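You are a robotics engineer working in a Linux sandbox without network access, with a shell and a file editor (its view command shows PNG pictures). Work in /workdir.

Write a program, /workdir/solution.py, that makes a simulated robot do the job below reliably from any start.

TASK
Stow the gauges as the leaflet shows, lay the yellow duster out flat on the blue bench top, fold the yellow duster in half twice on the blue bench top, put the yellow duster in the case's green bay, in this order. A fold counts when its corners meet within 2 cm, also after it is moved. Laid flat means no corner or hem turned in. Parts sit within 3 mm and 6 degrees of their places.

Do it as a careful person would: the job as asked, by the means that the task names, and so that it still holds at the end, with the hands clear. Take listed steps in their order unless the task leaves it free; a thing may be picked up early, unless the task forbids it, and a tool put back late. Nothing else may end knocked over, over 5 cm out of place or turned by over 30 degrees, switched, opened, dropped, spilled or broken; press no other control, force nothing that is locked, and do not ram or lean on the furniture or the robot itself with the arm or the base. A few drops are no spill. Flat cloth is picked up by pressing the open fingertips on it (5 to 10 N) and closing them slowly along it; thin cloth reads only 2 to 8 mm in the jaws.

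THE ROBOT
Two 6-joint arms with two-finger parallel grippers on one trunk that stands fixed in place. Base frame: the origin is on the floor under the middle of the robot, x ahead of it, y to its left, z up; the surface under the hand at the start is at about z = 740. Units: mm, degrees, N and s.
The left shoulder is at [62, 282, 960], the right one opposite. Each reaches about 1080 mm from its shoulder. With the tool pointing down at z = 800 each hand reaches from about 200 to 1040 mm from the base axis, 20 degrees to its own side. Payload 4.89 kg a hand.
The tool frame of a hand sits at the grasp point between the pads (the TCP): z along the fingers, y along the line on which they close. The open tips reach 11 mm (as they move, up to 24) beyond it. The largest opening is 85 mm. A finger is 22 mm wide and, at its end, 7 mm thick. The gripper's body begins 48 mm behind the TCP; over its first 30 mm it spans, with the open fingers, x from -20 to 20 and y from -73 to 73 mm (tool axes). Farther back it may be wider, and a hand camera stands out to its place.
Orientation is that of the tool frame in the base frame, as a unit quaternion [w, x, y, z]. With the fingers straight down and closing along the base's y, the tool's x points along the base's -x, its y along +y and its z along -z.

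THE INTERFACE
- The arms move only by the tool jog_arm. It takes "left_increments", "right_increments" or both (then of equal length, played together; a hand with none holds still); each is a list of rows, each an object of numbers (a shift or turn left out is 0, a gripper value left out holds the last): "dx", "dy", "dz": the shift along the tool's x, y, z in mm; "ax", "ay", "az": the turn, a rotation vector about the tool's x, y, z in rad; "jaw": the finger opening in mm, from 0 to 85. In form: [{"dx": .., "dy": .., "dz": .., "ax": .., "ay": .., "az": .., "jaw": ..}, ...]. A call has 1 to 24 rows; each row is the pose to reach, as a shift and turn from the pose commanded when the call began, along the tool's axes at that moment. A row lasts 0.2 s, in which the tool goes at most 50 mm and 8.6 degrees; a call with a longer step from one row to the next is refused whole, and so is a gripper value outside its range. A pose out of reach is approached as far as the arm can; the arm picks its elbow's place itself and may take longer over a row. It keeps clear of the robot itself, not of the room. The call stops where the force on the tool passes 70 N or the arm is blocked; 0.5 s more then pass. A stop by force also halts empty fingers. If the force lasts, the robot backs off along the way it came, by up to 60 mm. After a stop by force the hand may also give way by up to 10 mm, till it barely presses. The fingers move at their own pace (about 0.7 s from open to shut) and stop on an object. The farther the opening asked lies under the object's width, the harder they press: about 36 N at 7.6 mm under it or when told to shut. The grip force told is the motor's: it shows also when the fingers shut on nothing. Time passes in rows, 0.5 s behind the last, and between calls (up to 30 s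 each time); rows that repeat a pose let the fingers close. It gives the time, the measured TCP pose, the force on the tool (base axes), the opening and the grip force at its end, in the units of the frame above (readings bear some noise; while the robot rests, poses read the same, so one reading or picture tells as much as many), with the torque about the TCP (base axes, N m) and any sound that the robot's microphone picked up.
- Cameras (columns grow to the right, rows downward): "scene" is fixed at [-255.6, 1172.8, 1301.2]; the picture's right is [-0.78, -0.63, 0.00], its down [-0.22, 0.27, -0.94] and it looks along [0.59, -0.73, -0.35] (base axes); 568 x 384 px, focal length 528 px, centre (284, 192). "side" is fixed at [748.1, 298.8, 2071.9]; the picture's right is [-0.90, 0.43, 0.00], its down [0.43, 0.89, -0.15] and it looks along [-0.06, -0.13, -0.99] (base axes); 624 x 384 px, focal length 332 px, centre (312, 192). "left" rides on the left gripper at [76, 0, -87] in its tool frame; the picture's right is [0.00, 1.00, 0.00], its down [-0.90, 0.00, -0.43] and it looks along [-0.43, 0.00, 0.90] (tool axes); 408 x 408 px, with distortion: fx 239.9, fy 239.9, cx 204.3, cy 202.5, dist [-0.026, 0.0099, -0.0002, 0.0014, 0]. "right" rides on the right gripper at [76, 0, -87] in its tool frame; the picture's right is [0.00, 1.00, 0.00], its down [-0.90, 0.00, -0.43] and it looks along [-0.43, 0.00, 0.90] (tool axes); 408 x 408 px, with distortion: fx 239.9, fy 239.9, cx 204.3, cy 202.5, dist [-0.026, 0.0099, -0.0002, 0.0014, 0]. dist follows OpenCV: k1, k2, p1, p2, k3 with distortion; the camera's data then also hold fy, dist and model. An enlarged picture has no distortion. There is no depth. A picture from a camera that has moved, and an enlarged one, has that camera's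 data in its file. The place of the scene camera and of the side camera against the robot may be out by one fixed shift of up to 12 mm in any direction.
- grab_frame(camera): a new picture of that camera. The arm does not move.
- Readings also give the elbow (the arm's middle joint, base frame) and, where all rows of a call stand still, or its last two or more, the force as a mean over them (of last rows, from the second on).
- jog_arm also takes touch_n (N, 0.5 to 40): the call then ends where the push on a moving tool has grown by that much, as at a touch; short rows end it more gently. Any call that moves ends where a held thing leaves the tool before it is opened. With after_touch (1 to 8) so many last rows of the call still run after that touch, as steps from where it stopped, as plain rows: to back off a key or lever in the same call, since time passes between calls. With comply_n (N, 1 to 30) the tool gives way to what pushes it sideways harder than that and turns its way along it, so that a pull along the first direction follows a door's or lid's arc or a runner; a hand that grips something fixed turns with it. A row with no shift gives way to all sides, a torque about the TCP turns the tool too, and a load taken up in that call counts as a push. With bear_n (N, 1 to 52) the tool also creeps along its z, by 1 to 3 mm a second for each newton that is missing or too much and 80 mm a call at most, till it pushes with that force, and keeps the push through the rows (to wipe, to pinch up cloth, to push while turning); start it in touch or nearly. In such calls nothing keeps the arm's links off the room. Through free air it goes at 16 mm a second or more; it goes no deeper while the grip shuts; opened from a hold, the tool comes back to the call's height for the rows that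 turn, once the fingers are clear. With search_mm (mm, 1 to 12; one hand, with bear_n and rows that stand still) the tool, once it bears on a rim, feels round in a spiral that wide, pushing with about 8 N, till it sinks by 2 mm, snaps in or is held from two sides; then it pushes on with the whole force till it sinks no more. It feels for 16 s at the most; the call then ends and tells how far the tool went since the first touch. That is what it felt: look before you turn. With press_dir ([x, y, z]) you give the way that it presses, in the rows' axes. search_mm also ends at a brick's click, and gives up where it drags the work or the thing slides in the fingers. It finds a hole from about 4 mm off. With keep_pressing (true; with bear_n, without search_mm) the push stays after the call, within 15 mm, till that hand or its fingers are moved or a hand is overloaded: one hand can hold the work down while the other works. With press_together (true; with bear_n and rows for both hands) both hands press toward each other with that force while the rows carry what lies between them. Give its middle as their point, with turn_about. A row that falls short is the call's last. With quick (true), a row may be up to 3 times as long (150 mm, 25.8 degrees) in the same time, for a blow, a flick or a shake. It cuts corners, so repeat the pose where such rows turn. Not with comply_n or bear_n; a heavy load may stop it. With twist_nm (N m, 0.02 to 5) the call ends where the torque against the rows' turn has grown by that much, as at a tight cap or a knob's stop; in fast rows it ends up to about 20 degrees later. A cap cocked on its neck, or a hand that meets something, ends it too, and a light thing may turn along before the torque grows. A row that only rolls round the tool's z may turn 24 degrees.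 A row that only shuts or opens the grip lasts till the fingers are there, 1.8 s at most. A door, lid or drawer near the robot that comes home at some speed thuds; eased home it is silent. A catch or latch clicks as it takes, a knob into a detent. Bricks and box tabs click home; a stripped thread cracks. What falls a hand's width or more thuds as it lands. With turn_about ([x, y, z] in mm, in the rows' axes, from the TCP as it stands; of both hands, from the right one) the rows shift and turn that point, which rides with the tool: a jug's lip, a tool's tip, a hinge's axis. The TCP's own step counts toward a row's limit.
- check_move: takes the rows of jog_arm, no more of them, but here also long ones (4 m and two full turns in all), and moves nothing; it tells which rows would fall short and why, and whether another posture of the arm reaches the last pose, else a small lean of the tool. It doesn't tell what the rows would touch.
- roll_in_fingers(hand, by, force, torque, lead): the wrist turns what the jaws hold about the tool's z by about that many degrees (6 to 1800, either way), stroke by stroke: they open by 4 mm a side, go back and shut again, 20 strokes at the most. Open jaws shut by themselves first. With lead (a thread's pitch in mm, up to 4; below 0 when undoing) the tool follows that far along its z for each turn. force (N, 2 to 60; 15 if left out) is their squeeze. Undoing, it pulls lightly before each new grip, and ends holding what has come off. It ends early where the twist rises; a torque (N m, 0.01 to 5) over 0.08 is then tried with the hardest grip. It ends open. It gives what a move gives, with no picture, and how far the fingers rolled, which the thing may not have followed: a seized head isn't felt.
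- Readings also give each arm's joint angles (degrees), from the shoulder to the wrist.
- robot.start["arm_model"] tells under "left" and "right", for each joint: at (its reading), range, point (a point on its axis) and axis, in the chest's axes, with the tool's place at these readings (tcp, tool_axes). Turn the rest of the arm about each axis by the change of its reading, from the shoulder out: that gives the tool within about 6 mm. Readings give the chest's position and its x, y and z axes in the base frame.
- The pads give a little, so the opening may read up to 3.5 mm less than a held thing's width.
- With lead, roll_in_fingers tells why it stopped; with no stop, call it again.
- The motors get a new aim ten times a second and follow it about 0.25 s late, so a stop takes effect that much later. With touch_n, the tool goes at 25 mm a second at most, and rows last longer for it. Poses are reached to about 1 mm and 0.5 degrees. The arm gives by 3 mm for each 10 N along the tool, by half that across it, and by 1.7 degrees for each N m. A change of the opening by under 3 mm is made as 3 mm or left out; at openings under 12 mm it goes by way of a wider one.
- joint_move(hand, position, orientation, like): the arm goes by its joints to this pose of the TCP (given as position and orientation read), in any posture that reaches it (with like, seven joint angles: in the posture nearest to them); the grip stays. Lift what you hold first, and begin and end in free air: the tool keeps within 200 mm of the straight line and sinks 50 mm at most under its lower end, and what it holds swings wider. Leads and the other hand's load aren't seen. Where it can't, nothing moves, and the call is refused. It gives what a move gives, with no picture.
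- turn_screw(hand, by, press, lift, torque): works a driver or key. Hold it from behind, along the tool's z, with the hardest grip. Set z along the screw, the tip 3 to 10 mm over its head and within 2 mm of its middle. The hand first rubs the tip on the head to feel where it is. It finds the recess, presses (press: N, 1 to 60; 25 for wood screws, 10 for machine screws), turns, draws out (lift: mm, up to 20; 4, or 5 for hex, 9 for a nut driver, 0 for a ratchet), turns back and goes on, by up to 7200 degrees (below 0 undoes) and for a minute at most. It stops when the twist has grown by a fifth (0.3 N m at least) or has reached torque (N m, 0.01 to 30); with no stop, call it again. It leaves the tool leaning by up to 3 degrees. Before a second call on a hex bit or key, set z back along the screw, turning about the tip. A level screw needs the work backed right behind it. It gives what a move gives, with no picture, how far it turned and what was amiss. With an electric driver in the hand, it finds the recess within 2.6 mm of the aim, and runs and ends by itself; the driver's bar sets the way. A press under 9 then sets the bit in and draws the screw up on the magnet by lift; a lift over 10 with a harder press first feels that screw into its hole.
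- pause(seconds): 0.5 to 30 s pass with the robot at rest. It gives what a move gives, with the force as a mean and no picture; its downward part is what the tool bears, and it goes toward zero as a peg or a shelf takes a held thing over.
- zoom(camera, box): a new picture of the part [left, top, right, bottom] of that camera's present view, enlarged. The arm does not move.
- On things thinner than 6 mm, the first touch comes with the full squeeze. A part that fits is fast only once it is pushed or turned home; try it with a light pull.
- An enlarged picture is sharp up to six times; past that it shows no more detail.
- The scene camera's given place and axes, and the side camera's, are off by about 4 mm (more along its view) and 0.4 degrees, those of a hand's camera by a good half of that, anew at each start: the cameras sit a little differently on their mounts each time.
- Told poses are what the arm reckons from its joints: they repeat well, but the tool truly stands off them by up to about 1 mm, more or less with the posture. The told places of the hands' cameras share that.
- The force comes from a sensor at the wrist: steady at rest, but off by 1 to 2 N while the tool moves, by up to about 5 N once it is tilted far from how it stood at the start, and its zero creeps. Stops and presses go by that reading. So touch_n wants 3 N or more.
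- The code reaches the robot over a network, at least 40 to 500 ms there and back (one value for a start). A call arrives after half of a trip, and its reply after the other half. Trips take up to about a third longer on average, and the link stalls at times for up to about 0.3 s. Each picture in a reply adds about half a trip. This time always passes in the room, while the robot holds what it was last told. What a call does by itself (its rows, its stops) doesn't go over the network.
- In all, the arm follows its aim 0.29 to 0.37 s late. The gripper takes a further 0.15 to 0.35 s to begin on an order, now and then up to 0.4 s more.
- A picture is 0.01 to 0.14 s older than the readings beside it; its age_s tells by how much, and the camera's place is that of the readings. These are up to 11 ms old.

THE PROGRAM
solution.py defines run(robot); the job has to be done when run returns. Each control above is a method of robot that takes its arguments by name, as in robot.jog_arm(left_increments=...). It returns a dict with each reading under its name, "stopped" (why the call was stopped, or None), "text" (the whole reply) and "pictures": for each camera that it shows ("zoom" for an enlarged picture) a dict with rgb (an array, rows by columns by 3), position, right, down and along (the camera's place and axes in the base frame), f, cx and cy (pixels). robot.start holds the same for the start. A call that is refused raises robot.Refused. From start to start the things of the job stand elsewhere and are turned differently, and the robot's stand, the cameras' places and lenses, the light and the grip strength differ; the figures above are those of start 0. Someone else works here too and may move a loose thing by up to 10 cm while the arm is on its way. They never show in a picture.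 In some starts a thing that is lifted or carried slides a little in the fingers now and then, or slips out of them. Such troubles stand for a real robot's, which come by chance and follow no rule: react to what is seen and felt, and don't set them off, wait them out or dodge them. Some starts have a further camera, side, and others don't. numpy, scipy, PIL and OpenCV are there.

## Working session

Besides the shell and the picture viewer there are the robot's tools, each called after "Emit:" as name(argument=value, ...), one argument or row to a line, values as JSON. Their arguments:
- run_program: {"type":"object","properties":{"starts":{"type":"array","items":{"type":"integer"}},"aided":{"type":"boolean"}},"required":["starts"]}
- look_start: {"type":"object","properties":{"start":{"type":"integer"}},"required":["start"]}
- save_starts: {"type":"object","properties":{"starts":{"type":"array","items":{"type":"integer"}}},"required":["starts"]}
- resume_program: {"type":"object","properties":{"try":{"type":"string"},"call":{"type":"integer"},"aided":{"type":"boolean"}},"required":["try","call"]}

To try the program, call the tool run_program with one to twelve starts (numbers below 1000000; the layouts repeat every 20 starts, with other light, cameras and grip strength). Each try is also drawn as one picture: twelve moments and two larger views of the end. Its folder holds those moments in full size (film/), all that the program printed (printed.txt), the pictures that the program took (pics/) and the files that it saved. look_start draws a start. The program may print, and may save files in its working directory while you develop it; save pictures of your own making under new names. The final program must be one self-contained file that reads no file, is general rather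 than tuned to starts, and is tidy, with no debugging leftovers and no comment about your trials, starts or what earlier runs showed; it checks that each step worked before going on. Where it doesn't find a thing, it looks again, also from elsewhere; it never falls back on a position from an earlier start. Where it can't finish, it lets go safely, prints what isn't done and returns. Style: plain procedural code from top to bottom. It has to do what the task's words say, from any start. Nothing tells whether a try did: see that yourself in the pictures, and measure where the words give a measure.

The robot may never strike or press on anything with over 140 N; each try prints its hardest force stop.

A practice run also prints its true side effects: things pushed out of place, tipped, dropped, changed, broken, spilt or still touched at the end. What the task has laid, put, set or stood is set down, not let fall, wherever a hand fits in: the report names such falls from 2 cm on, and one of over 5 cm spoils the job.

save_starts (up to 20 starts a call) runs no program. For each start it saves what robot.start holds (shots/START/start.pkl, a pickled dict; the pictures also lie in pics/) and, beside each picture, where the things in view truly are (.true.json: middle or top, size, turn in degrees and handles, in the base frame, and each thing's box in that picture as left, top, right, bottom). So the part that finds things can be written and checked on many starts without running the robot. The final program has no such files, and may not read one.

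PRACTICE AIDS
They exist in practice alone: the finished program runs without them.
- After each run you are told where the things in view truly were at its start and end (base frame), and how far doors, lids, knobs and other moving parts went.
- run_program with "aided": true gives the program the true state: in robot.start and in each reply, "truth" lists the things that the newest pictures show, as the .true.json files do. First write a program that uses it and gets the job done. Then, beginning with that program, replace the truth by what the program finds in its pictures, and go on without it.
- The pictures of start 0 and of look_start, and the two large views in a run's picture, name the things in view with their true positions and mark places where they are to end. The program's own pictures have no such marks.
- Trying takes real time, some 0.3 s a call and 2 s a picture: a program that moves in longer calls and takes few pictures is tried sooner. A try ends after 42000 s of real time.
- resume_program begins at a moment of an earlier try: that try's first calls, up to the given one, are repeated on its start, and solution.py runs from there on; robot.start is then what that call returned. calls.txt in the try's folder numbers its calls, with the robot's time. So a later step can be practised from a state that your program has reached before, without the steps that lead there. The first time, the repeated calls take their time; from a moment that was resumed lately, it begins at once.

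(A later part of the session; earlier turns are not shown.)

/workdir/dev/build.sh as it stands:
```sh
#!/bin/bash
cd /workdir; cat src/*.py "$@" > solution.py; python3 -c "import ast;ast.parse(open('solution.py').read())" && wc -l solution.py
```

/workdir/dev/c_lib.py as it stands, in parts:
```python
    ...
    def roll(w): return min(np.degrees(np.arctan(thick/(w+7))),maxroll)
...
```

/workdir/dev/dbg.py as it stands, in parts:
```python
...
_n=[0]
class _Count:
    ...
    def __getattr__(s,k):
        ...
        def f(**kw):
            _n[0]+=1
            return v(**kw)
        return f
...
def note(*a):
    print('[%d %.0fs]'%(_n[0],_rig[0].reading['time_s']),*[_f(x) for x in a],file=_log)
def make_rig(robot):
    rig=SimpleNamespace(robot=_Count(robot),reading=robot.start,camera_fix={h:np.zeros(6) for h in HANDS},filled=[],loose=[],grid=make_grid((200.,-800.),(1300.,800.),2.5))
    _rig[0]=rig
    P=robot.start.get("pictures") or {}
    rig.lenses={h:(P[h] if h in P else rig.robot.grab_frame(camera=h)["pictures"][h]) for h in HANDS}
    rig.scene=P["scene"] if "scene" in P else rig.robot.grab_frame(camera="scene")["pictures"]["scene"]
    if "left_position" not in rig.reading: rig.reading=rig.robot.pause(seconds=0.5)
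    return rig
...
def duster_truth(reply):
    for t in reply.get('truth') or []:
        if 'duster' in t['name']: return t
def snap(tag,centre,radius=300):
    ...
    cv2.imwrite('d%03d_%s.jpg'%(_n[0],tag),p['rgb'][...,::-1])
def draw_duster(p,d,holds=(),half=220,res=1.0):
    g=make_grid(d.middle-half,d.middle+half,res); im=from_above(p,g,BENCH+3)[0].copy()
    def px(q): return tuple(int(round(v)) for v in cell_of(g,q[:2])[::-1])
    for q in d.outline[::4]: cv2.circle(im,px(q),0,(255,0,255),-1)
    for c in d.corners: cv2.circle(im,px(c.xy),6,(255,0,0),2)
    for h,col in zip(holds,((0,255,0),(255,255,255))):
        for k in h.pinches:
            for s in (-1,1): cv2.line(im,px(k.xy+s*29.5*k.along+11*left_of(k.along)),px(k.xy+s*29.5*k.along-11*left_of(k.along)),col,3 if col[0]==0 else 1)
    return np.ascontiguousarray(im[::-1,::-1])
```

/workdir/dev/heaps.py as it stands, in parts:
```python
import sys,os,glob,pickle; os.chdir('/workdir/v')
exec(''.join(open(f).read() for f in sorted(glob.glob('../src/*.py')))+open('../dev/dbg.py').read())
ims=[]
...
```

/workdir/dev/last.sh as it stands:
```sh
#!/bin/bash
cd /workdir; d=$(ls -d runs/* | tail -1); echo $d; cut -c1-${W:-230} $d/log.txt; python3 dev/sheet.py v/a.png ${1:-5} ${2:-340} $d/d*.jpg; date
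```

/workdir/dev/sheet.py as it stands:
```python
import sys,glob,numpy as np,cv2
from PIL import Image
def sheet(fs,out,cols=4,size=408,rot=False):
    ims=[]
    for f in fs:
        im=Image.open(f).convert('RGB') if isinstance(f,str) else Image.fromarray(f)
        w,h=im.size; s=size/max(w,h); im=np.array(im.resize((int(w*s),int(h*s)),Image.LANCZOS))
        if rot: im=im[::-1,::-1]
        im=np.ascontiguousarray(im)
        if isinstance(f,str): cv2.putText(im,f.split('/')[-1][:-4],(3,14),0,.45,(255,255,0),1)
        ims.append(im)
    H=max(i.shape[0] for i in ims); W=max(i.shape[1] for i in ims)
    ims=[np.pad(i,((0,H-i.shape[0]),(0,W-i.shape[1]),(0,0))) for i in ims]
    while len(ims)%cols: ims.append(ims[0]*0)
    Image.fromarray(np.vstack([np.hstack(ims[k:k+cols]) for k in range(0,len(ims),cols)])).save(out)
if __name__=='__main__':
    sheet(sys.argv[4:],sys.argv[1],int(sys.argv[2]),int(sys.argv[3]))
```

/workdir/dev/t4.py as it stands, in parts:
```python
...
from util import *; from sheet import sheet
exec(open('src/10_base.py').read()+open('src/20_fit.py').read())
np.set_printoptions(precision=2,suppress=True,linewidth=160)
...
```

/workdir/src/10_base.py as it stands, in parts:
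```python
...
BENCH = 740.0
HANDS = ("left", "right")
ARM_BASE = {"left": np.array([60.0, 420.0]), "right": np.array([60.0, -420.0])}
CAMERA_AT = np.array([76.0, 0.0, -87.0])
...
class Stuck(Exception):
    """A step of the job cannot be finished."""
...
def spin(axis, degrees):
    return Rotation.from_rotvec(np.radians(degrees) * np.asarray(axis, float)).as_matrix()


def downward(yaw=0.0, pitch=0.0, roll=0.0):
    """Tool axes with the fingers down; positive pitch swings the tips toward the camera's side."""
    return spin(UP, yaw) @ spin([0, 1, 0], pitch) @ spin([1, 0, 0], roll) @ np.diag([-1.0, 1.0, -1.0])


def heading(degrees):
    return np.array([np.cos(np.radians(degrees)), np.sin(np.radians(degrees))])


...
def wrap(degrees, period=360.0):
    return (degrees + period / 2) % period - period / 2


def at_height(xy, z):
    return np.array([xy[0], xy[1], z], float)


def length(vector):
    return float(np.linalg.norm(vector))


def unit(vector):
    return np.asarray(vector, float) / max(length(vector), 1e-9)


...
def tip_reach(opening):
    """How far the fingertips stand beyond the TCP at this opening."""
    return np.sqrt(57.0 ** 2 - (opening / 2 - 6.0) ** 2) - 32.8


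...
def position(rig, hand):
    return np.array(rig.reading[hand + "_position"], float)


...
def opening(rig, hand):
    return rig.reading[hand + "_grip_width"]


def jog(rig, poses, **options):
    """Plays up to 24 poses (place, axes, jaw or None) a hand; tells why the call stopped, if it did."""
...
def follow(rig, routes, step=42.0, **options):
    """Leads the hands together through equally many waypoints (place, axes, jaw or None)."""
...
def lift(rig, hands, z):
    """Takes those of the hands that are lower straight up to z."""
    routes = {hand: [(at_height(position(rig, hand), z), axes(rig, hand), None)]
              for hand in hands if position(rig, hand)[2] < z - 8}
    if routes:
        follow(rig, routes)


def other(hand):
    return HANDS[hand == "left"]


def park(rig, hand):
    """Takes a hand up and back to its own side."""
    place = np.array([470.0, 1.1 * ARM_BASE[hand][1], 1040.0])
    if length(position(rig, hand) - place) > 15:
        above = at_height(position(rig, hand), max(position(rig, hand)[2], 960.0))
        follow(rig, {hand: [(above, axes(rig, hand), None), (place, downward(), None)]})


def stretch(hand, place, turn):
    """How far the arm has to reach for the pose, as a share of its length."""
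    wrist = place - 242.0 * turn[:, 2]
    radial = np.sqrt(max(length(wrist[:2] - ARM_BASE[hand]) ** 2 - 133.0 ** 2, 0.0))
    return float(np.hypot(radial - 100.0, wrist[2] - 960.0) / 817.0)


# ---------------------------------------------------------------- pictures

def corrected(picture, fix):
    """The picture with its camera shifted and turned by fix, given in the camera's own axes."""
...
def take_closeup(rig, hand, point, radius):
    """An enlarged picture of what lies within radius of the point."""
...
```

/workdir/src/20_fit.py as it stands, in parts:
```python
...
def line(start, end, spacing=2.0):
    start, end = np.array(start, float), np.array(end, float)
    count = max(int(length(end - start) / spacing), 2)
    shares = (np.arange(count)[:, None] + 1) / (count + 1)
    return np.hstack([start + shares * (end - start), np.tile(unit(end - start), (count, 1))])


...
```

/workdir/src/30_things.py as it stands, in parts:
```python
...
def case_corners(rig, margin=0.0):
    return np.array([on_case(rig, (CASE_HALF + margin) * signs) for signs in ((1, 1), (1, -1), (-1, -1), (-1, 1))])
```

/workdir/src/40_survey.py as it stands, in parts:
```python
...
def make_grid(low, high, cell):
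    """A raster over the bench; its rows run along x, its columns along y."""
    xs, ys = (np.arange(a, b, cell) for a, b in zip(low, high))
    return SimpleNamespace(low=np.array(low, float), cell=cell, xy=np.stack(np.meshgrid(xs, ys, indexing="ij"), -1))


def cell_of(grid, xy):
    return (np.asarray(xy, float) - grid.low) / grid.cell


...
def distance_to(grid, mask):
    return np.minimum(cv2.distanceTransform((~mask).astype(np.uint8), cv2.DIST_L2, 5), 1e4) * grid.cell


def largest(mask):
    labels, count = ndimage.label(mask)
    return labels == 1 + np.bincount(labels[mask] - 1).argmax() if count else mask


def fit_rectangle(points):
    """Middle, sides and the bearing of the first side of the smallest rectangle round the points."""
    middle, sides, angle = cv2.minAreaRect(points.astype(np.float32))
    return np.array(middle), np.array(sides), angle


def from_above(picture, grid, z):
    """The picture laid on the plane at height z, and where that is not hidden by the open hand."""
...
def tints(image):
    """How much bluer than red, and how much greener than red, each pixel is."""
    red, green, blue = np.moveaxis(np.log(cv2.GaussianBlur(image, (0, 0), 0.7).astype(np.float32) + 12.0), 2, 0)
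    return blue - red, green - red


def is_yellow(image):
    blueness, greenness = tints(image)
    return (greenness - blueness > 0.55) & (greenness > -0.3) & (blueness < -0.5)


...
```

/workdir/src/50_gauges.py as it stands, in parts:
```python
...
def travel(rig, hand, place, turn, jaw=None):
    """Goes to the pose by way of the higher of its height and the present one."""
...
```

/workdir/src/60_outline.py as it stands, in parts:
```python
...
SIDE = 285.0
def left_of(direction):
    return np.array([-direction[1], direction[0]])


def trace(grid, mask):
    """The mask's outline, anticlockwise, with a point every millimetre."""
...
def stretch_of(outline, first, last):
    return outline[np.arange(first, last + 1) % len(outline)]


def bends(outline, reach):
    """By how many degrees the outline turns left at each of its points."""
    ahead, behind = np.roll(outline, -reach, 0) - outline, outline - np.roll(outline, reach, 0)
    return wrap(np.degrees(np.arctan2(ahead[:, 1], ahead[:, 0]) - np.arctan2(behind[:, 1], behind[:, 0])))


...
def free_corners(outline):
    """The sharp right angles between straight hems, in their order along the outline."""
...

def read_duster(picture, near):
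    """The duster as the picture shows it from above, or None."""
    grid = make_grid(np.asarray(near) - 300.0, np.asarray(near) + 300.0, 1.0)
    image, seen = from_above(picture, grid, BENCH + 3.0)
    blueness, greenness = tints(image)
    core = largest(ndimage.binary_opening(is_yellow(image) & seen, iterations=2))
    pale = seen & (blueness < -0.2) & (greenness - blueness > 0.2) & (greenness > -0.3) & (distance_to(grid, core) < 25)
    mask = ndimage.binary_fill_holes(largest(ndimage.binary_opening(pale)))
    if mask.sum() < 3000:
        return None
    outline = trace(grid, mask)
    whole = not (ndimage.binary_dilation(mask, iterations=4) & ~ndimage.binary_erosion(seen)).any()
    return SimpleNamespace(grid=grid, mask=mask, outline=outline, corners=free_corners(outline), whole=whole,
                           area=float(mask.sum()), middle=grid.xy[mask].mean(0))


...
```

View /workdir/v/a.png

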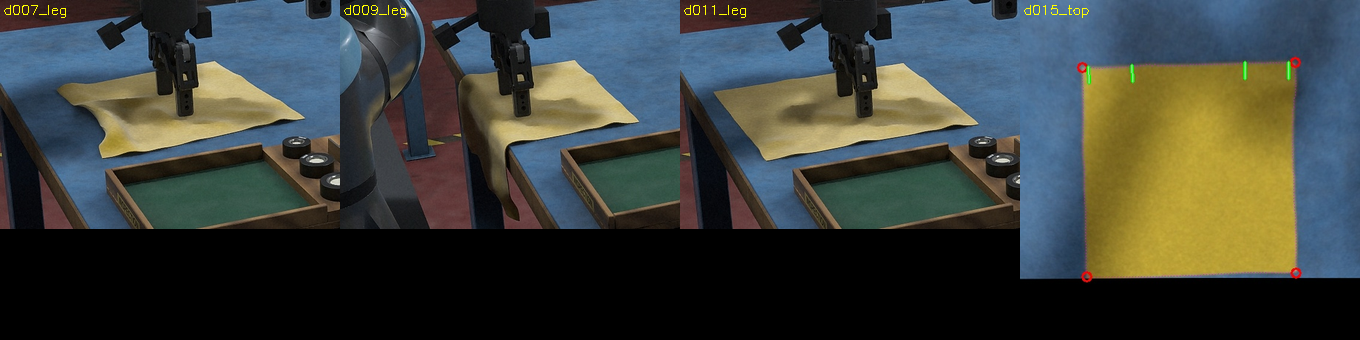

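```bash
cd /workdir
python3 - <<'E'
s=open('src/60_outline.py').read()
s=s[:s.index("def read_duster")]+'''def read_duster(rig, picture, near):
    """The duster as the picture shows it from above, or None."""
    grid = make_grid(np.asarray(near) - 330.0, np.asarray(near) + 330.0, 1.0)
    image, seen = from_above(picture, grid, BENCH + 3.0)
    blueness, greenness = tints(image)
    core = largest(ndimage.binary_opening(is_yellow(image) & seen & (grid.xy[..., 0] > rig.front - 15), iterations=2))
    pale = seen & (blueness < -0.2) & (greenness - blueness > 0.2) & (greenness > -0.3) & (distance_to(grid, core) < 25)
    mask = ndimage.binary_fill_holes(largest(ndimage.binary_opening(pale)))
    if core.sum() < 3000:
        return None
    outline = trace(grid, mask)
    centre, sides, angle = fit_rectangle(outline)
    if sides[0] < sides[1]:
        sides, angle = sides[::-1], angle + 90.0
    return SimpleNamespace(grid=grid, mask=mask, outline=outline, corners=free_corners(outline),
                           share=mask.sum() / SIDE ** 2, middle=grid.xy[mask].mean(0),
                           centre=centre, sides=sides, angle=wrap(angle, 180.0),
                           whole=not (ndimage.binary_dilation(mask, iterations=4) & ~ndimage.binary_erosion(seen)).any())


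def lies_flat(duster):
    corners = np.array([corner.xy for corner in duster.corners])
    return len(corners) == 4 and duster.share > 0.96 \\
        and np.linalg.norm(corners - np.roll(corners, 1, 0), axis=1).min() > SIDE - 12


def free_hem(duster):
    """Two pinches (place, direction) at the ends of a hem that shows from corner to corner, or None."""
    outline, best = duster.outline, None
    for first, second in zip(duster.corners, duster.corners[1:] + duster.corners[:1]):
        span = (second.index - first.index) % len(outline)
        if not 235 < span < 305 or stretch_of(bends(outline, 15), first.index + 25, first.index + span - 25).min() < -35:
            continue
        pinches = []
        for index in (first.index + 37, second.index - 37):
            start, end = stretch_of(outline, index - 32, index + 32)[[0, -1]]
            pinches.append(((start + end) / 2 + 10.0 * left_of(unit(end - start)), unit(end - start)))
        merit = span + 30.0 * unit(pinches[1][0] - pinches[0][0])[1]
        if length(pinches[1][0] - pinches[0][0]) > 165 and (best is None or merit > best[0]):
            best = (merit, pinches)
    return best and best[1]


def ragged_side(duster, combed):
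    """The bearing of the side with the most cloth turned in; combed tells that the near side was just done."""
    clean = sum((unit(corner.xy - duster.middle) for corner in duster.corners), np.zeros(2))

    def need(way):
        extent = np.ptp(duster.outline @ heading(way))
        return (SIDE - extent) / 25.0 - 3.0 * clean @ heading(way) - 100.0 * (combed and abs(wrap(way - 180)) < 45)

    return max((duster.angle + 90.0 * k for k in range(4)), key=need)


'''
open('src/60_outline.py','w').write(s)
open('src/70_spread.py','w').write('''# ---------------------------------------------------------------- spreading the duster

def tips_at(xy, z, turn, jaw):
    """The waypoint that has the middle between the fingertips at this place."""
    return at_height(xy, z) - turn[:, 2] * tip_reach(jaw), turn, jaw


def lead(rig, routes, step=35.0):
    """Like follow, for a way that has to be free."""
    stopped = follow(rig, routes, step)
    if stopped:
        raise Stuck("an arm did not get through: " + stopped)


def beside_case(rig, gap):
    """The y that lies this far to the left of the case."""
    return case_corners(rig)[:, 1].max() + gap


def watch(rig, xy, radius):
    """A picture from above of what lies within radius of the point; the right hand takes it where it reaches."""
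    height, turn = 2.3 * radius, downward()
    for hand, aside in (("right", 0.0), ("right", -0.25), ("left", 0.0)):
        place = at_height(xy + height * np.array([-0.177, aside]), BENCH + height) - turn @ CAMERA_AT
        if stretch(hand, place, turn) < 0.95 and (hand == "left" or place[1] < 230):
            break
    while stretch(hand, place, turn) > 0.95:
        place[:2] -= 10.0 * unit(place[:2] - ARM_BASE[hand])
    park(rig, other(hand))
    travel(rig, hand, place, turn, 85.0)
    return take_closeup(rig, hand, at_height(xy, BENCH), 1.25 * radius)


def find_duster(rig, radius=215.0):
    """Looks for the duster where it was last, then all along the bench."""
    for xy in [rig.duster_at] + [np.array([rig.front + 200.0, y]) for y in (300.0, 0.0, 550.0, -300.0)]:
        for attempt in range(3):
            picture = watch(rig, xy, radius)
            duster = read_duster(rig, picture, xy)
            if duster is None:
                break
            show_duster(picture, duster)
            if duster.whole or attempt == 2:
                rig.duster_at = duster.middle
                return duster
            xy, radius = duster.centre, min(radius + 40.0, 235.0)
    raise Stuck("the duster was not found")


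def glide(rig, xy, legs, jaw=85.0):
    """Slides the duster under two fingertips pressed on it at xy; each leg is (place, turn since the start)."""
    yaw = float(np.clip(-legs[-1][1], -95.0, 95.0))
    places = [xy] + [place for place, _ in legs]
    hand = min(HANDS, key=lambda hand: max(length(place - ARM_BASE[hand]) for place in places) - 250 * (hand == "right"))
    park(rig, other(hand))
    travel(rig, hand, *tips_at(xy, BENCH + 80.0, downward(yaw), jaw))
    lead(rig, {hand: [tips_at(xy, BENCH + 30.0, downward(yaw), jaw)]}, 20.0)
    follow(rig, {hand: [tips_at(xy, BENCH - 5.0, downward(yaw), jaw)]}, 5.0, touch_n=4.0)
    for place, angle in legs:
        turn = downward(yaw + angle)
        inside = rig.front + 22.0 + abs(turn[0, 1]) * jaw / 2
        target = np.array([max(place[0], inside), place[1], position(rig, hand)[2]])
        stopped = follow(rig, {hand: [(target, turn, None)] * 2}, 18.0, bear_n=4.0)
        note("glide", hand, position(rig, hand) - target, rig.reading[hand + "_ft_force"], stopped)
    lift(rig, [hand], BENCH + 110.0)


def press_point(duster, wanted):
    """The place nearest to the wanted one where both fingertips come down on cloth."""
    depth = distance_to(duster.grid, ~duster.mask)
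    inner = duster.grid.xy[depth >= min(60.0, depth.max() - 2.0)]
    return inner[np.linalg.norm(inner - wanted, axis=1).argmin()]


def comb(rig, duster, way):
    """Turns that side of the duster to the bench's front edge, lets it hang over, and draws it back."""
    xy = press_point(duster, duster.centre - 40.0 * heading(way))
    angle = wrap(180.0 - way)
    y = beside_case(rig, 225.0)
    glide(rig, xy, [(np.array([rig.front + x, y]), angle) for x in (190.0, 0.0, 225.0)])
    rig.duster_at = np.array([rig.front + 185.0, y])


''')
s=open('dev/dbg.py').read()
s=s[:s.index("def draw_duster")]+'''def show_duster(p,d,half=220,res=1.0):
    g=make_grid(d.centre-half,d.centre+half,res); im=from_above(p,g,BENCH+3)[0].copy()
    def px(q): return tuple(int(round(v)) for v in cell_of(g,q[:2])[::-1])
    for q in d.outline[::5]: cv2.circle(im,px(q),0,(255,0,255),-1)
    for c in d.corners: cv2.circle(im,px(c.xy),6,(255,0,0),2)
    for xy,al in free_hem(d) or []:
        for s in (-1,1): cv2.line(im,px(xy+s*29.5*al+11*left_of(al)),px(xy+s*29.5*al-11*left_of(al)),(0,255,0),3)
    cv2.imwrite('d%03d_top.jpg'%_n[0],im[::-1,::-1,::-1])
    note('duster',d.centre.round(1),d.sides.round(),d.angle,'share',d.share,'whole' if d.whole else 'CUT',len(d.corners),'FLAT' if lies_flat(d) else '',_truth[0] and (_truth[0]['lies_open'],str(np.array(_truth[0]['own_corners']).astype(int).tolist()).replace(' ','')))
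def resume_rig(robot,front,case,fix,at):
    rig=make_rig(robot); rig.front=front; rig.case=np.array(case,float); rig.camera_fix['right']=np.array(fix,float); rig.duster_at=np.array(at,float)
    return rig
'''
s=s.replace("            return v(**kw)","            r=v(**kw)\n            _truth[0]=duster_truth(r) or _truth[0]\n            return r").replace("_n=[0]\n","_n=[0]; _truth=[None]\n",1)
open('dev/dbg.py','w').write(s)
E
grep calibration runs/008_start4[127]/log.txt runs/008_start51/log.txt runs/007_start4/log.txt; for d in runs/008_start4[17] runs/008_start51; do grep " case " $d/log.txt | tail -1; done
```

```text
runs/008_start41/log.txt:[20 29s] calibration [ 615.79 -219.81   -0.14    0.92    1.56    1.54    0.04   -0.02    0.16] 0.99
runs/008_start42/log.txt:[19 32s] calibration [ 515.21 -268.98   -0.28   -0.21   -1.3    -0.73   -0.37   -0.31    0.2 ] 1.0
runs/008_start47/log.txt:[19 27s] calibration [ 566.04 -120.14   -0.18    2.94   -0.89    2.73   -0.12   -0.05    0.24] 1.0
runs/008_start51/log.txt:[20 27s] calibration [ 565.27 -171.      0.11    0.79   -3.32    0.16   -0.31    0.18   -0.26] 1.0
runs/007_start4/log.txt:[20 30s] calibration [ 624.36 -155.81    2.07    1.94    0.3    -0.65   -0.25   -0.09    0.26] 0.93
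[203 347s] case [ 616.68 -221.79   -0.25] 1.0 76
[208 396s] case [ 562.83 -107.82   -1.7 ] 1.0 86
[181 282s] case [ 566.87 -168.54    0.06] 1.0 74
```

```bash
cd /workdir && cat > dev/res.py <<'E'
def rig42(robot,at): return resume_rig(robot,310.,(511,-266,0),(-0.21,-1.3,-0.73,-0.37,-0.31,0.2),at)
def rig41(robot,at): return resume_rig(robot,410.,(616.7,-221.8,-.25),(0.92,1.56,1.54,0.04,-0.02,0.16),at)
def rig47(robot,at): return resume_rig(robot,360.,(562.8,-107.8,-1.7),(2.94,-0.89,2.73,-0.12,-0.05,0.24),at)
def rig51(robot,at): return resume_rig(robot,360.,(566.9,-168.5,0),(0.79,-3.32,0.16,-0.31,0.18,-0.26),at)
E
cat > dev/c1.py <<'E'
def run(robot):
    rig=rig47(robot,(580,450))
    for k in range(6):
        d=find_duster(rig)
        if lies_flat(d) or k==5: break
        way=ragged_side(d,k>0); note('comb',way)
        comb(rig,d,way)
E
cat > dev/cb.sh <<'E'
#!/bin/bash
cd /workdir; dev/build.sh dev/dbg.py dev/res.py dev/c1.py
E
chmod +x dev/cb.sh; dev/cb.sh
```

```text
1199 solution.py
```

Emit:
resume_program(
  try="008_start47",
  call=217,
  aided=true,
)

```text
start 47: the program ran to its end; ended at 550 s after 49 calls; force stops 0; side effects: none; picture: runs/043_start47/film.png
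truly, at the start (base frame, mm): small setting ring middle [747.0, -319.0, 748.0], turned -34.0 degrees; small master plug middle [623.0, 27.0, 762.0], turned 44.0 degrees; middle setting ring middle [523.0, -291.0, 748.0], turned 146.0 degrees; middle master plug middle [775.0, -108.0, 762.0], turned 130.0 degrees; large setting ring middle [755.0, -400.0, 748.0], turned 124.0 degrees; large master plug middle [577.0, 229.0, 762.0], turned 86.0 degrees; small vee block middle [460.0, 34.0, 755.0], turned 128.0 degrees; small vee block middle [664.0, 265.0, 755.0], turned -129.0 degrees; cylinder square middle [640.0, 184.0, 763.0], turned -170.0 degrees; yellow duster middle [537.0, 424.0, 759.0], its own corners [[580.0, 470.0, 741.0], [623.0, 381.0, 753.0], [520.0, 304.0, 741.0], [494.0, 476.0, 741.0]], 33% lying open; blue bench top top [700.0, 90.0, 740.0], turned -90.0 degrees; case's green bay top [493.0, -120.0, 750.0], turned -90.0 degrees; wooden case middle [565.0, -120.0, 757.0], turned -90.0 degrees; leaflet middle [913.0, -78.0, 873.0], turned -92.0 degrees
truly, at the end (base frame, mm): small setting ring middle [614.0, -43.0, 770.0], turned -34.0 degrees; small master plug middle [709.0, -48.0, 772.0], turned 43.0 degrees; middle setting ring middle [612.0, -103.0, 770.0], turned 144.0 degrees; middle master plug middle [707.0, -110.0, 772.0], turned 133.0 degrees; large setting ring middle [610.0, -169.0, 770.0], turned 124.0 degrees; large master plug middle [706.0, -172.0, 772.0], turned 85.0 degrees; small vee block middle [662.0, -74.0, 765.0], turned -91.0 degrees; small vee block middle [661.0, -142.0, 765.0], turned -92.0 degrees; cylinder square middle [659.0, -187.0, 773.0], turned -172.0 degrees; yellow duster middle [513.0, 220.0, 741.0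], its own corners [[370.0, 362.0, 743.0], [654.0, 361.0, 741.0], [653.0, 75.0, 741.0], [368.0, 82.0, 741.0]], 99% lying open; blue bench top top [700.0, 90.0, 740.0], turned -90.0 degrees; case's green bay top [489.0, -104.0, 750.0], turned -92.0 degrees; wooden case middle [560.0, -106.0, 757.0], turned -92.0 degrees
```

```bash
cd /workdir && dev/last.sh 6 240 | grep -v "glide.*None"
```

```text
runs/043_start47
[5 431s] duster [537.  415.1] [225. 170.] 40.81 share 0.32 whole 1  0.33 [[580,470,741],[623,381,753],[520,304,741],[494,476,741]]
[5 431s] comb 130.81
[15 456s] duster [589.5 274. ] [270. 191.] -87.15 share 0.43 whole 1  0.45 [[542,371,741],[662,335,744],[690,186,741],[492,253,741]]
[15 456s] comb 92.85
[26 486s] duster [519.5 221.3] [288. 181.] -6.0 share 0.54 whole 2  0.54 [[372,145,745],[418,232,745],[669,294,741],[565,124,741]]
[26 486s] comb 84.0
[37 517s] duster [559.3 222.4] [286. 238.] -83.56 share 0.72 whole 4  0.73 [[665,93,745],[453,81,741],[422,350,741],[671,296,741]]
[37 517s] comb 6.44
[49 550s] duster [515.6 218.7] [291. 285.] -0.42 share 0.99 whole 4 FLAT 0.99 [[370,362,743],[654,361,741],[653,75,741],[368,82,741]]
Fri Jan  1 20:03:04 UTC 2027
```

View /workdir/v/a.png

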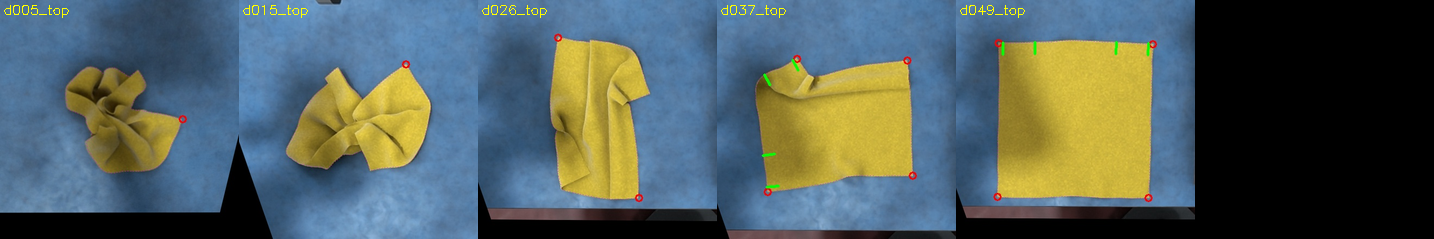

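```bash
cd /workdir
python3 - <<'E'
s=open('src/60_outline.py').read()
a=s.index("def free_hem"); b=s.index("def ragged_side")
s=s[:a]+s[b:]
open('src/60_outline.py','w').write(s)
s=open('dev/dbg.py').read()
a=s.index("    for xy,al in free_hem"); b=s.index("    cv2.imwrite('d%03d_top.jpg'")
s=s[:a]+s[b:]
s=s.replace("def show_duster(p,d,half=220,res=1.0):\n","def show_duster(p,d):\n    half=max(d.sides[0]*0.72,110); res=half/200\n")
open('dev/dbg.py','w').write(s)
open('src/80_fold.py','w').write('''# ---------------------------------------------------------------- folding the duster

PINCH = 52.0


def square_up(rig, duster, centre, way):
    """Slides the duster till its centre lies there and its direction way points along x."""
    if length(duster.centre - centre) > 25 or abs(way) > 6:
        clear = np.array([centre[0], max(centre[1], beside_case(rig, np.hypot(*duster.sides) / 2 + 20.0))])
        glide(rig, duster.centre, [(clear, -way), (centre, -way)])
        rig.duster_at = centre


def fold_over(rig, centre, way, width, inset, force):
    """Pinches up the line across the duster's middle, so that both halves hang, and lays them down together."""
    half = width / 2 - inset
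    lean = 8.0 if half < 70 else 0.0
    sides = {"left": 1.0, "right": -1.0}

    def poses(xy, z, yaw=0.0, tilt=0.0, jaw=0.0, apart=0.0):
        return {hand: tips_at(xy + side * (half + apart) * heading(yaw + 90), z,
                              spin([0, 1, 0], tilt) @ downward(yaw - 90.0 * side, -lean), jaw)
                for hand, side in sides.items()}

    def go(stations, step):
        lead(rig, {hand: [station[hand] for station in stations] for hand in HANDS}, step)

    lift(rig, HANDS, 960.0)
    go([poses(centre, 920.0, way, jaw=PINCH, apart=max(140.0 - half, 0.0)), poses(centre, 830.0, way, jaw=PINCH),
        poses(centre, 762.0, way, jaw=PINCH)], 35.0)
    down = poses(centre, 747.0, way, jaw=PINCH)
    go([down], 5.0)
    jog(rig, {hand: [down[hand]] * 6 for hand in HANDS}, bear_n=force)
    jaws = np.r_[np.arange(PINCH, 0.0, -4.0), 0.0, 0.0, 0.0]
    jog(rig, {hand: [(position(rig, hand), down[hand][1], jaw) for jaw in jaws] for hand in HANDS}, bear_n=force)
    go([poses(centre, 765.0, way)], 10.0)
    note("pinched", opening(rig, "left"), opening(rig, "right"))
    go([poses(centre, 925.0, way)], 15.0)
    snap("hang", at_height(centre, 850), 150)
    go([poses(np.array([rig.front + x, centre[1]]), z, tilt=tilt)
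        for x, z, tilt in ((-55, 925, 10), (-55, 845, 20), (0, 840, 35), (80, 830, 45), (160, 795, 45), (220, 756, 45))], 16.0)
    note("laid", opening(rig, "left"), opening(rig, "right"))
    spine = np.array([rig.front + 220.0, centre[1]])
    opened = [poses(spine + [jaw / 4, 0.0], 756.0 + jaw / 4, tilt=45.0, jaw=jaw) for jaw in (8, 12, 16, 20, 20, 20)]
    jog(rig, {hand: [station[hand] for station in opened] for hand in HANDS})
    go([poses(spine + [50.0, 0.0], 775.0, tilt=45.0, jaw=20.0), poses(spine + [60.0, 0.0], 830.0, tilt=45.0, jaw=20.0),
        poses(spine, 950.0, jaw=20.0, apart=max(140.0 - half, 0.0))], 25.0)
    rig.duster_at = spine - [72.0, 0.0]
    snap("free", at_height(rig.duster_at, 750), 150)


''')
E
cat > dev/c1.py <<'E'
def run(robot):
    rig=rig47(robot,(516,219))
    d=find_duster(rig,170)
    way=wrap(d.angle,90)
    fold_over(rig,d.centre,way,np.ptp(d.outline@heading(way+90)),16.,8.)
    d=find_duster(rig,170)
    square_up(rig,d,np.array([rig.front+170,beside_case(rig,125)]),d.angle)
    d=find_duster(rig,170)
    fold_over(rig,d.centre,d.angle,d.sides[1],22.,14.)
    d=find_duster(rig,120)
    glide(rig,d.centre,[(np.array([rig.front+d.sides[0]/2-27,100.]),-wrap(d.angle,90))])
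    rig.duster_at=np.array([rig.front+45,100.])
    d=find_duster(rig,120)
E
dev/cb.sh
```

```text
1238 solution.py
```

Emit:
resume_program(
  try="043_start47",
  call=265,
  aided=true,
)

```text
start 47: the program crashed; ended at 591 s after 16 calls; force stops 0; side effects: none; picture: runs/044_start47/film.png
truly, at the start (base frame, mm): small setting ring middle [747.0, -319.0, 748.0], turned -34.0 degrees; small master plug middle [623.0, 27.0, 762.0], turned 44.0 degrees; middle setting ring middle [523.0, -291.0, 748.0], turned 146.0 degrees; middle master plug middle [775.0, -108.0, 762.0], turned 130.0 degrees; large setting ring middle [755.0, -400.0, 748.0], turned 124.0 degrees; large master plug middle [577.0, 229.0, 762.0], turned 86.0 degrees; small vee block middle [460.0, 34.0, 755.0], turned 128.0 degrees; small vee block middle [664.0, 265.0, 755.0], turned -129.0 degrees; cylinder square middle [640.0, 184.0, 763.0], turned -170.0 degrees; yellow duster middle [537.0, 424.0, 759.0], its own corners [[580.0, 470.0, 741.0], [623.0, 381.0, 753.0], [520.0, 304.0, 741.0], [494.0, 476.0, 741.0]], 33% lying open; blue bench top top [700.0, 90.0, 740.0], turned -90.0 degrees; case's green bay top [493.0, -120.0, 750.0], turned -90.0 degrees; wooden case middle [565.0, -120.0, 757.0], turned -90.0 degrees; leaflet middle [913.0, -78.0, 873.0], turned -92.0 degrees
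truly, at the end (base frame, mm): small setting ring middle [614.0, -43.0, 770.0], turned -34.0 degrees; small master plug middle [709.0, -48.0, 772.0], turned 43.0 degrees; middle setting ring middle [612.0, -103.0, 770.0], turned 144.0 degrees; middle master plug middle [707.0, -110.0, 772.0], turned 133.0 degrees; large setting ring middle [610.0, -169.0, 770.0], turned 124.0 degrees; large master plug middle [706.0, -172.0, 772.0], turned 85.0 degrees; small vee block middle [662.0, -74.0, 765.0], turned -91.0 degrees; small vee block middle [661.0, -142.0, 765.0], turned -92.0 degrees; cylinder square middle [659.0, -187.0, 773.0], turned -172.0 degrees; yellow duster middle [524.0, 221.0, 742.0], its own corners [[461.0, 367.0, 744.0], [457.0, 364.0, 741.0], [456.0, 77.0, 741.0], [458.0, 79.0, 743.0]], 53% lying open; blue bench top top [700.0, 90.0, 740.0], turned -90.0 degrees; case's green bay top [489.0, -104.0, 750.0], turned -92.0 degrees; wooden case middle [560.0, -106.0, 757.0], turned -92.0 degrees; leaflet middle [955.0, -95.0, 873.0], turned -86.0 degrees
Traceback (most recent call last):
  File "solution.py", line 1230, in run
    fold_over(rig,d.centre,way,np.ptp(d.outline@heading(way+90)),16.,8.)
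    ~~~~~~~~~^^^^^^^^^^^^^^^^^^^^^^^^^^^^^^^^^^^^^^^^^^^^^^^^^^^^^^^^^^^
  File "solution.py", line 1152, in fold_over
    go([poses(spine + [50.0, 0.0], 775.0, tilt=45.0, jaw=20.0), poses(spine + [60.0, 0.0], 830.0, tilt=45.0, jaw=20.0),
    ~~^^^^^^^^^^^^^^^^^^^^^^^^^^^^^^^^^^^^^^^^^^^^^^^^^^^^^^^^^^^^^^^^^^^^^^^^^^^^^^^^^^^^^^^^^^^^^^^^^^^^^^^^^^^^^^^^^
  File "solution.py", line 1132, in go
    lead(rig, {hand: [station[hand] for station in stations] for hand in HANDS}, step)
    ~~~~^^^^^^^^^^^^^^^^^^^^^^^^^^^^^^^^^^^^^^^^^^^^^^^^^^^^^^^^^^^^^^^^^^^^^^^^^^^^^^
  File "solution.py", line 1035, in lead
    raise Stuck("an arm did not get through: " + stopped)
<run_path>.Stuck: an arm did not get through: fell short
```

```bash
cd /workdir && dev/last.sh 5 300 | grep -v "glide.*None"
```

```text
runs/044_start47
[5 553s] duster [514.7 218.6] [291. 285.] -0.42 share 0.99 whole 4 FLAT 0.99 [[370,362,743],[654,361,741],[653,75,741],[368,82,741]]
[10 575s] pinched 2.5 2.5
[12 578s] TRUTH hang {'centre': [516.0, 219.0, 864.0], 'top_z': 942.0, 'own_corners': [[520.0, 363.0, 799.0], [526.0, 361.0, 799.0], [517.0, 74.0, 799.0], [516.0, 79.0, 798.0]], 'lies_open': 0.1}
[14 588s] laid 2.5 2.5
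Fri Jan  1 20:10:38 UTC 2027
```

View /workdir/v/a.png

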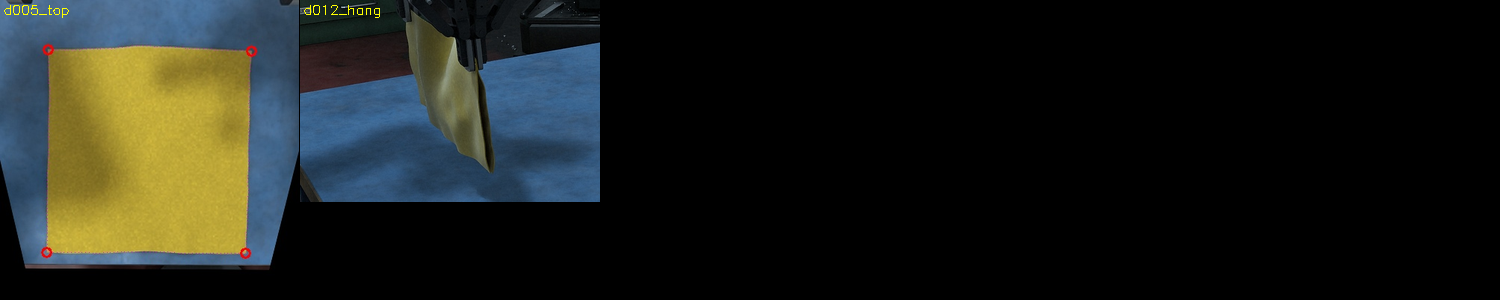

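```bash
cd /workdir && ls runs/044_start47 runs/044_start47/film runs/008_start47 | head -60; tail -5 runs/044_start47/calls.txt; grep -il leaflet runs/008_start47/* 2>/dev/null; grep -E "grip|ring" runs/008_start47/log.txt | cut -c1-120 | head -30
```

```text
runs/008_start47:
calls.txt
d015_case.jpg
d017_case.jpg
d019_case.jpg
d025_held.jpg
d028_held.jpg
d029_case.jpg
d041_held.jpg
d044_held.jpg
d045_case.jpg
d059_held.jpg
d062_held.jpg
d063_case.jpg
d085_held.jpg
d088_held.jpg
d089_case.jpg
d103_held.jpg
d115_held.jpg
d118_held.jpg
d119_case.jpg
d148_held.jpg
d151_held.jpg
d152_case.jpg
d168_held.jpg
d171_held.jpg
d172_case.jpg
d187_held.jpg
d190_held.jpg
d191_case.jpg
d204_held.jpg
d207_held.jpg
d208_case.jpg
film
film.png
log.txt
pics
printed.txt
solution.py

runs/044_start47:
calls.txt
d005_top.jpg
d012_hang.jpg
film
film.png
log.txt
pics
printed.txt
solution.py

runs/044_start47/film:
00_425s.png
01_449s.png
02_449s.png
03_474s.png
04_502s.png
05_502s.png
06_528s.png
07_528s.png
277 578.3 s zoom
278 584.0 s jog_arm
279 588.0 s jog_arm
280 590.0 s jog_arm
281 591.3 s jog_arm
runs/008_start47/solution.py
[21 31s] grip large plug right 0.0 0.0 15.0 38.62
[37 55s] grip small plug right 0.0 0.0 15.0 27.46
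[55 95s] grip middle plug right 0.0 0.0 15.0 28.62
[81 148s] grip cylinder square right 0.0 0.0 19.6 18.71
[99 193s] grip vee block left 51.2 0.0 28.0 99.0
[111 217s] grip vee block right -0.08 0.0 28.0 99.0
[144 264s] grip vee block right -52.47 0.0 28.0 20.78
[164 314s] identify [ 523.74 -291.77] 0.92 middle ring [ 524.08 -291.77    0.  ]
[164 314s] grip middle ring right 0.0 0.0 40.0 43.33
[168 320s] held middle ring w 39.1 [ 0.05 -0.36 -0.01 -0.01] 0.81 [0.91] free [ 0.16 -0.37 -0.16 -0.59] 0.96
[171 325s] held middle ring w 39.1 [ 0.4   0.17 -0.   -0.  ] 0.91 [0.82] free [ 0.27  0.16  0.18 -0.49] 0.94
[183 357s] identify [ 742.55 -319.68] 0.93 small ring [ 748.05 -319.26    0.  ]
[183 357s] grip small ring right 0.0 0.0 34.0 16.89
[187 365s] held small ring w 33.2 [ 0.25 -0.55 -0.   -0.  ] 0.93 [0.9] free [ 0.25 -0.55  0.   -0.06] 0.94
[190 369s] held small ring w 33.2 [ 0.23  0.05  0.   -0.  ] 0.94 [0.88] free [ 0.06  0.05  0.26 -0.21] 0.94
[200 385s] identify [ 755.91 -400.51] 0.93 large ring [ 756.23 -400.43    0.  ]
[200 385s] grip large ring right 0.0 0.0 46.0 58.99
[204 392s] held large ring w 45.3 [ 0.4  -0.68  0.   -0.  ] 0.91 [0.89] free [ 0.32 -0.68  0.13 -0.33] 0.94
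[207 396s] held large ring w 45.3 [ 0.13  0.25 -0.28 -0.  ] 0.95 [0.87] free [ 0.13  0.25 -0.28 -0.05] 0.95
```

View /workdir/runs/044_start47/film.png

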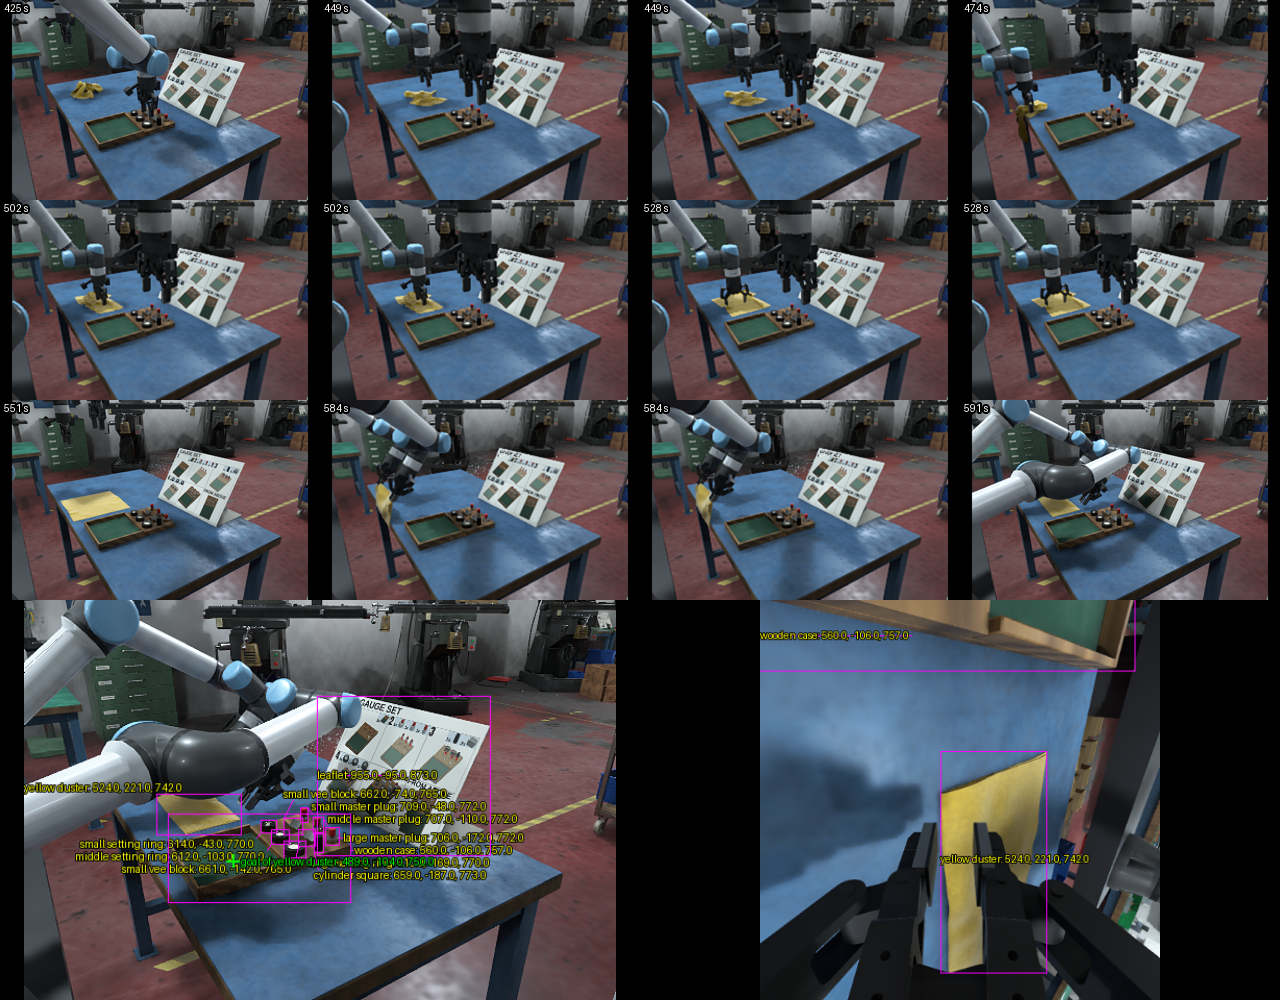

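```bash
cd /workdir && python3 - <<'E'
s=open('src/10_base.py').read()
old=s[s.index("    wrist = place - 242.0 * turn[:, 2]"):s.index("# ---------------------------------------------------------------- pictures")]
new='''    wrist = place - 242.0 * turn[:, 2]
    outward = wrist[:2] - ARM_BASE[hand]
    radial = np.sqrt(max(length(outward) ** 2 - 133.0 ** 2, 0.0))
    lean = np.arctan2(-turn[:2, 2] @ unit(outward), -turn[2, 2])
    return float(np.hypot(radial - 100.0 * np.cos(lean), wrist[2] + 100.0 * np.sin(lean) - 960.0) / 817.0)


'''
s=s.replace(old,new)
open('src/10_base.py','w').write(s)
s=open('src/70_spread.py').read()
s=s.replace('''    stopped = follow(rig, routes, step)
''','''    if max(stretch(hand, place, turn) for hand, route in routes.items() for place, turn, _ in route) > 0.985:
        raise Stuck("a place is out of reach")
    stopped = follow(rig, routes, step)
''')
open('src/70_spread.py','w').write(s)
s=open('src/80_fold.py').read()
a=s.index("    go([poses(np.array([rig.front + x"); b=s.index("    rig.duster_at = spine")
s=s[:a]+'''    spine = np.array([rig.front + 150.0, beside_case(rig, width / 2 + 32.0)])
    while stretch("right", *poses(spine + [26.0, 0.0], 786.0, tilt=40.0)["right"][:2]) > 0.975:
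        spine[0] -= 3.0
    go([poses(np.array([rig.front + x, spine[1]]), z, tilt=tilt)
        for x, z, tilt in ((-55, 925, 10), (-55, 845, 20), (0, 830, 35), (60, 800, 40))]
       + [poses(spine - [35.0, 0.0], 772.0, tilt=40.0), poses(spine, 756.0, tilt=40.0)], 16.0)
    note("laid", spine, opening(rig, "left"), opening(rig, "right"))
    opened = [poses(spine + [jaw / 4, 0.0], 756.0 + jaw / 4, tilt=40.0, jaw=jaw) for jaw in (8, 12, 16, 20, 20, 20)]
    jog(rig, {hand: [station[hand] for station in opened] for hand in HANDS})
    go([poses(spine + [26.0, 0.0], 786.0, tilt=40.0, jaw=20.0), poses(spine + [45.0, 0.0], 820.0, tilt=25.0, jaw=20.0),
        poses(spine, 940.0, jaw=20.0, apart=max(140.0 - half, 0.0))], 20.0)
'''+s[b:]
open('src/80_fold.py','w').write(s)
E
dev/cb.sh; python3 - <<'E'
import cv2,glob,numpy as np
fs=sorted(glob.glob('/workdir/runs/008_start47/film/*.png'))[:12]
ims=[]
for f in fs:
    im=cv2.imread(f); H,W=im.shape[:2]; c=cv2.resize(im[int(.15*H):int(.75*H),int(.4*W):int(.85*W)],(240,200)); cv2.putText(c,f[-8:-4],(2,14),0,.5,(0,255,255),1); ims.append(c)
cv2.imwrite('/workdir/v/b.png',np.vstack([np.hstack(ims[:6]),np.hstack(ims[6:12])]))
E
```

```text
1245 solution.py
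```

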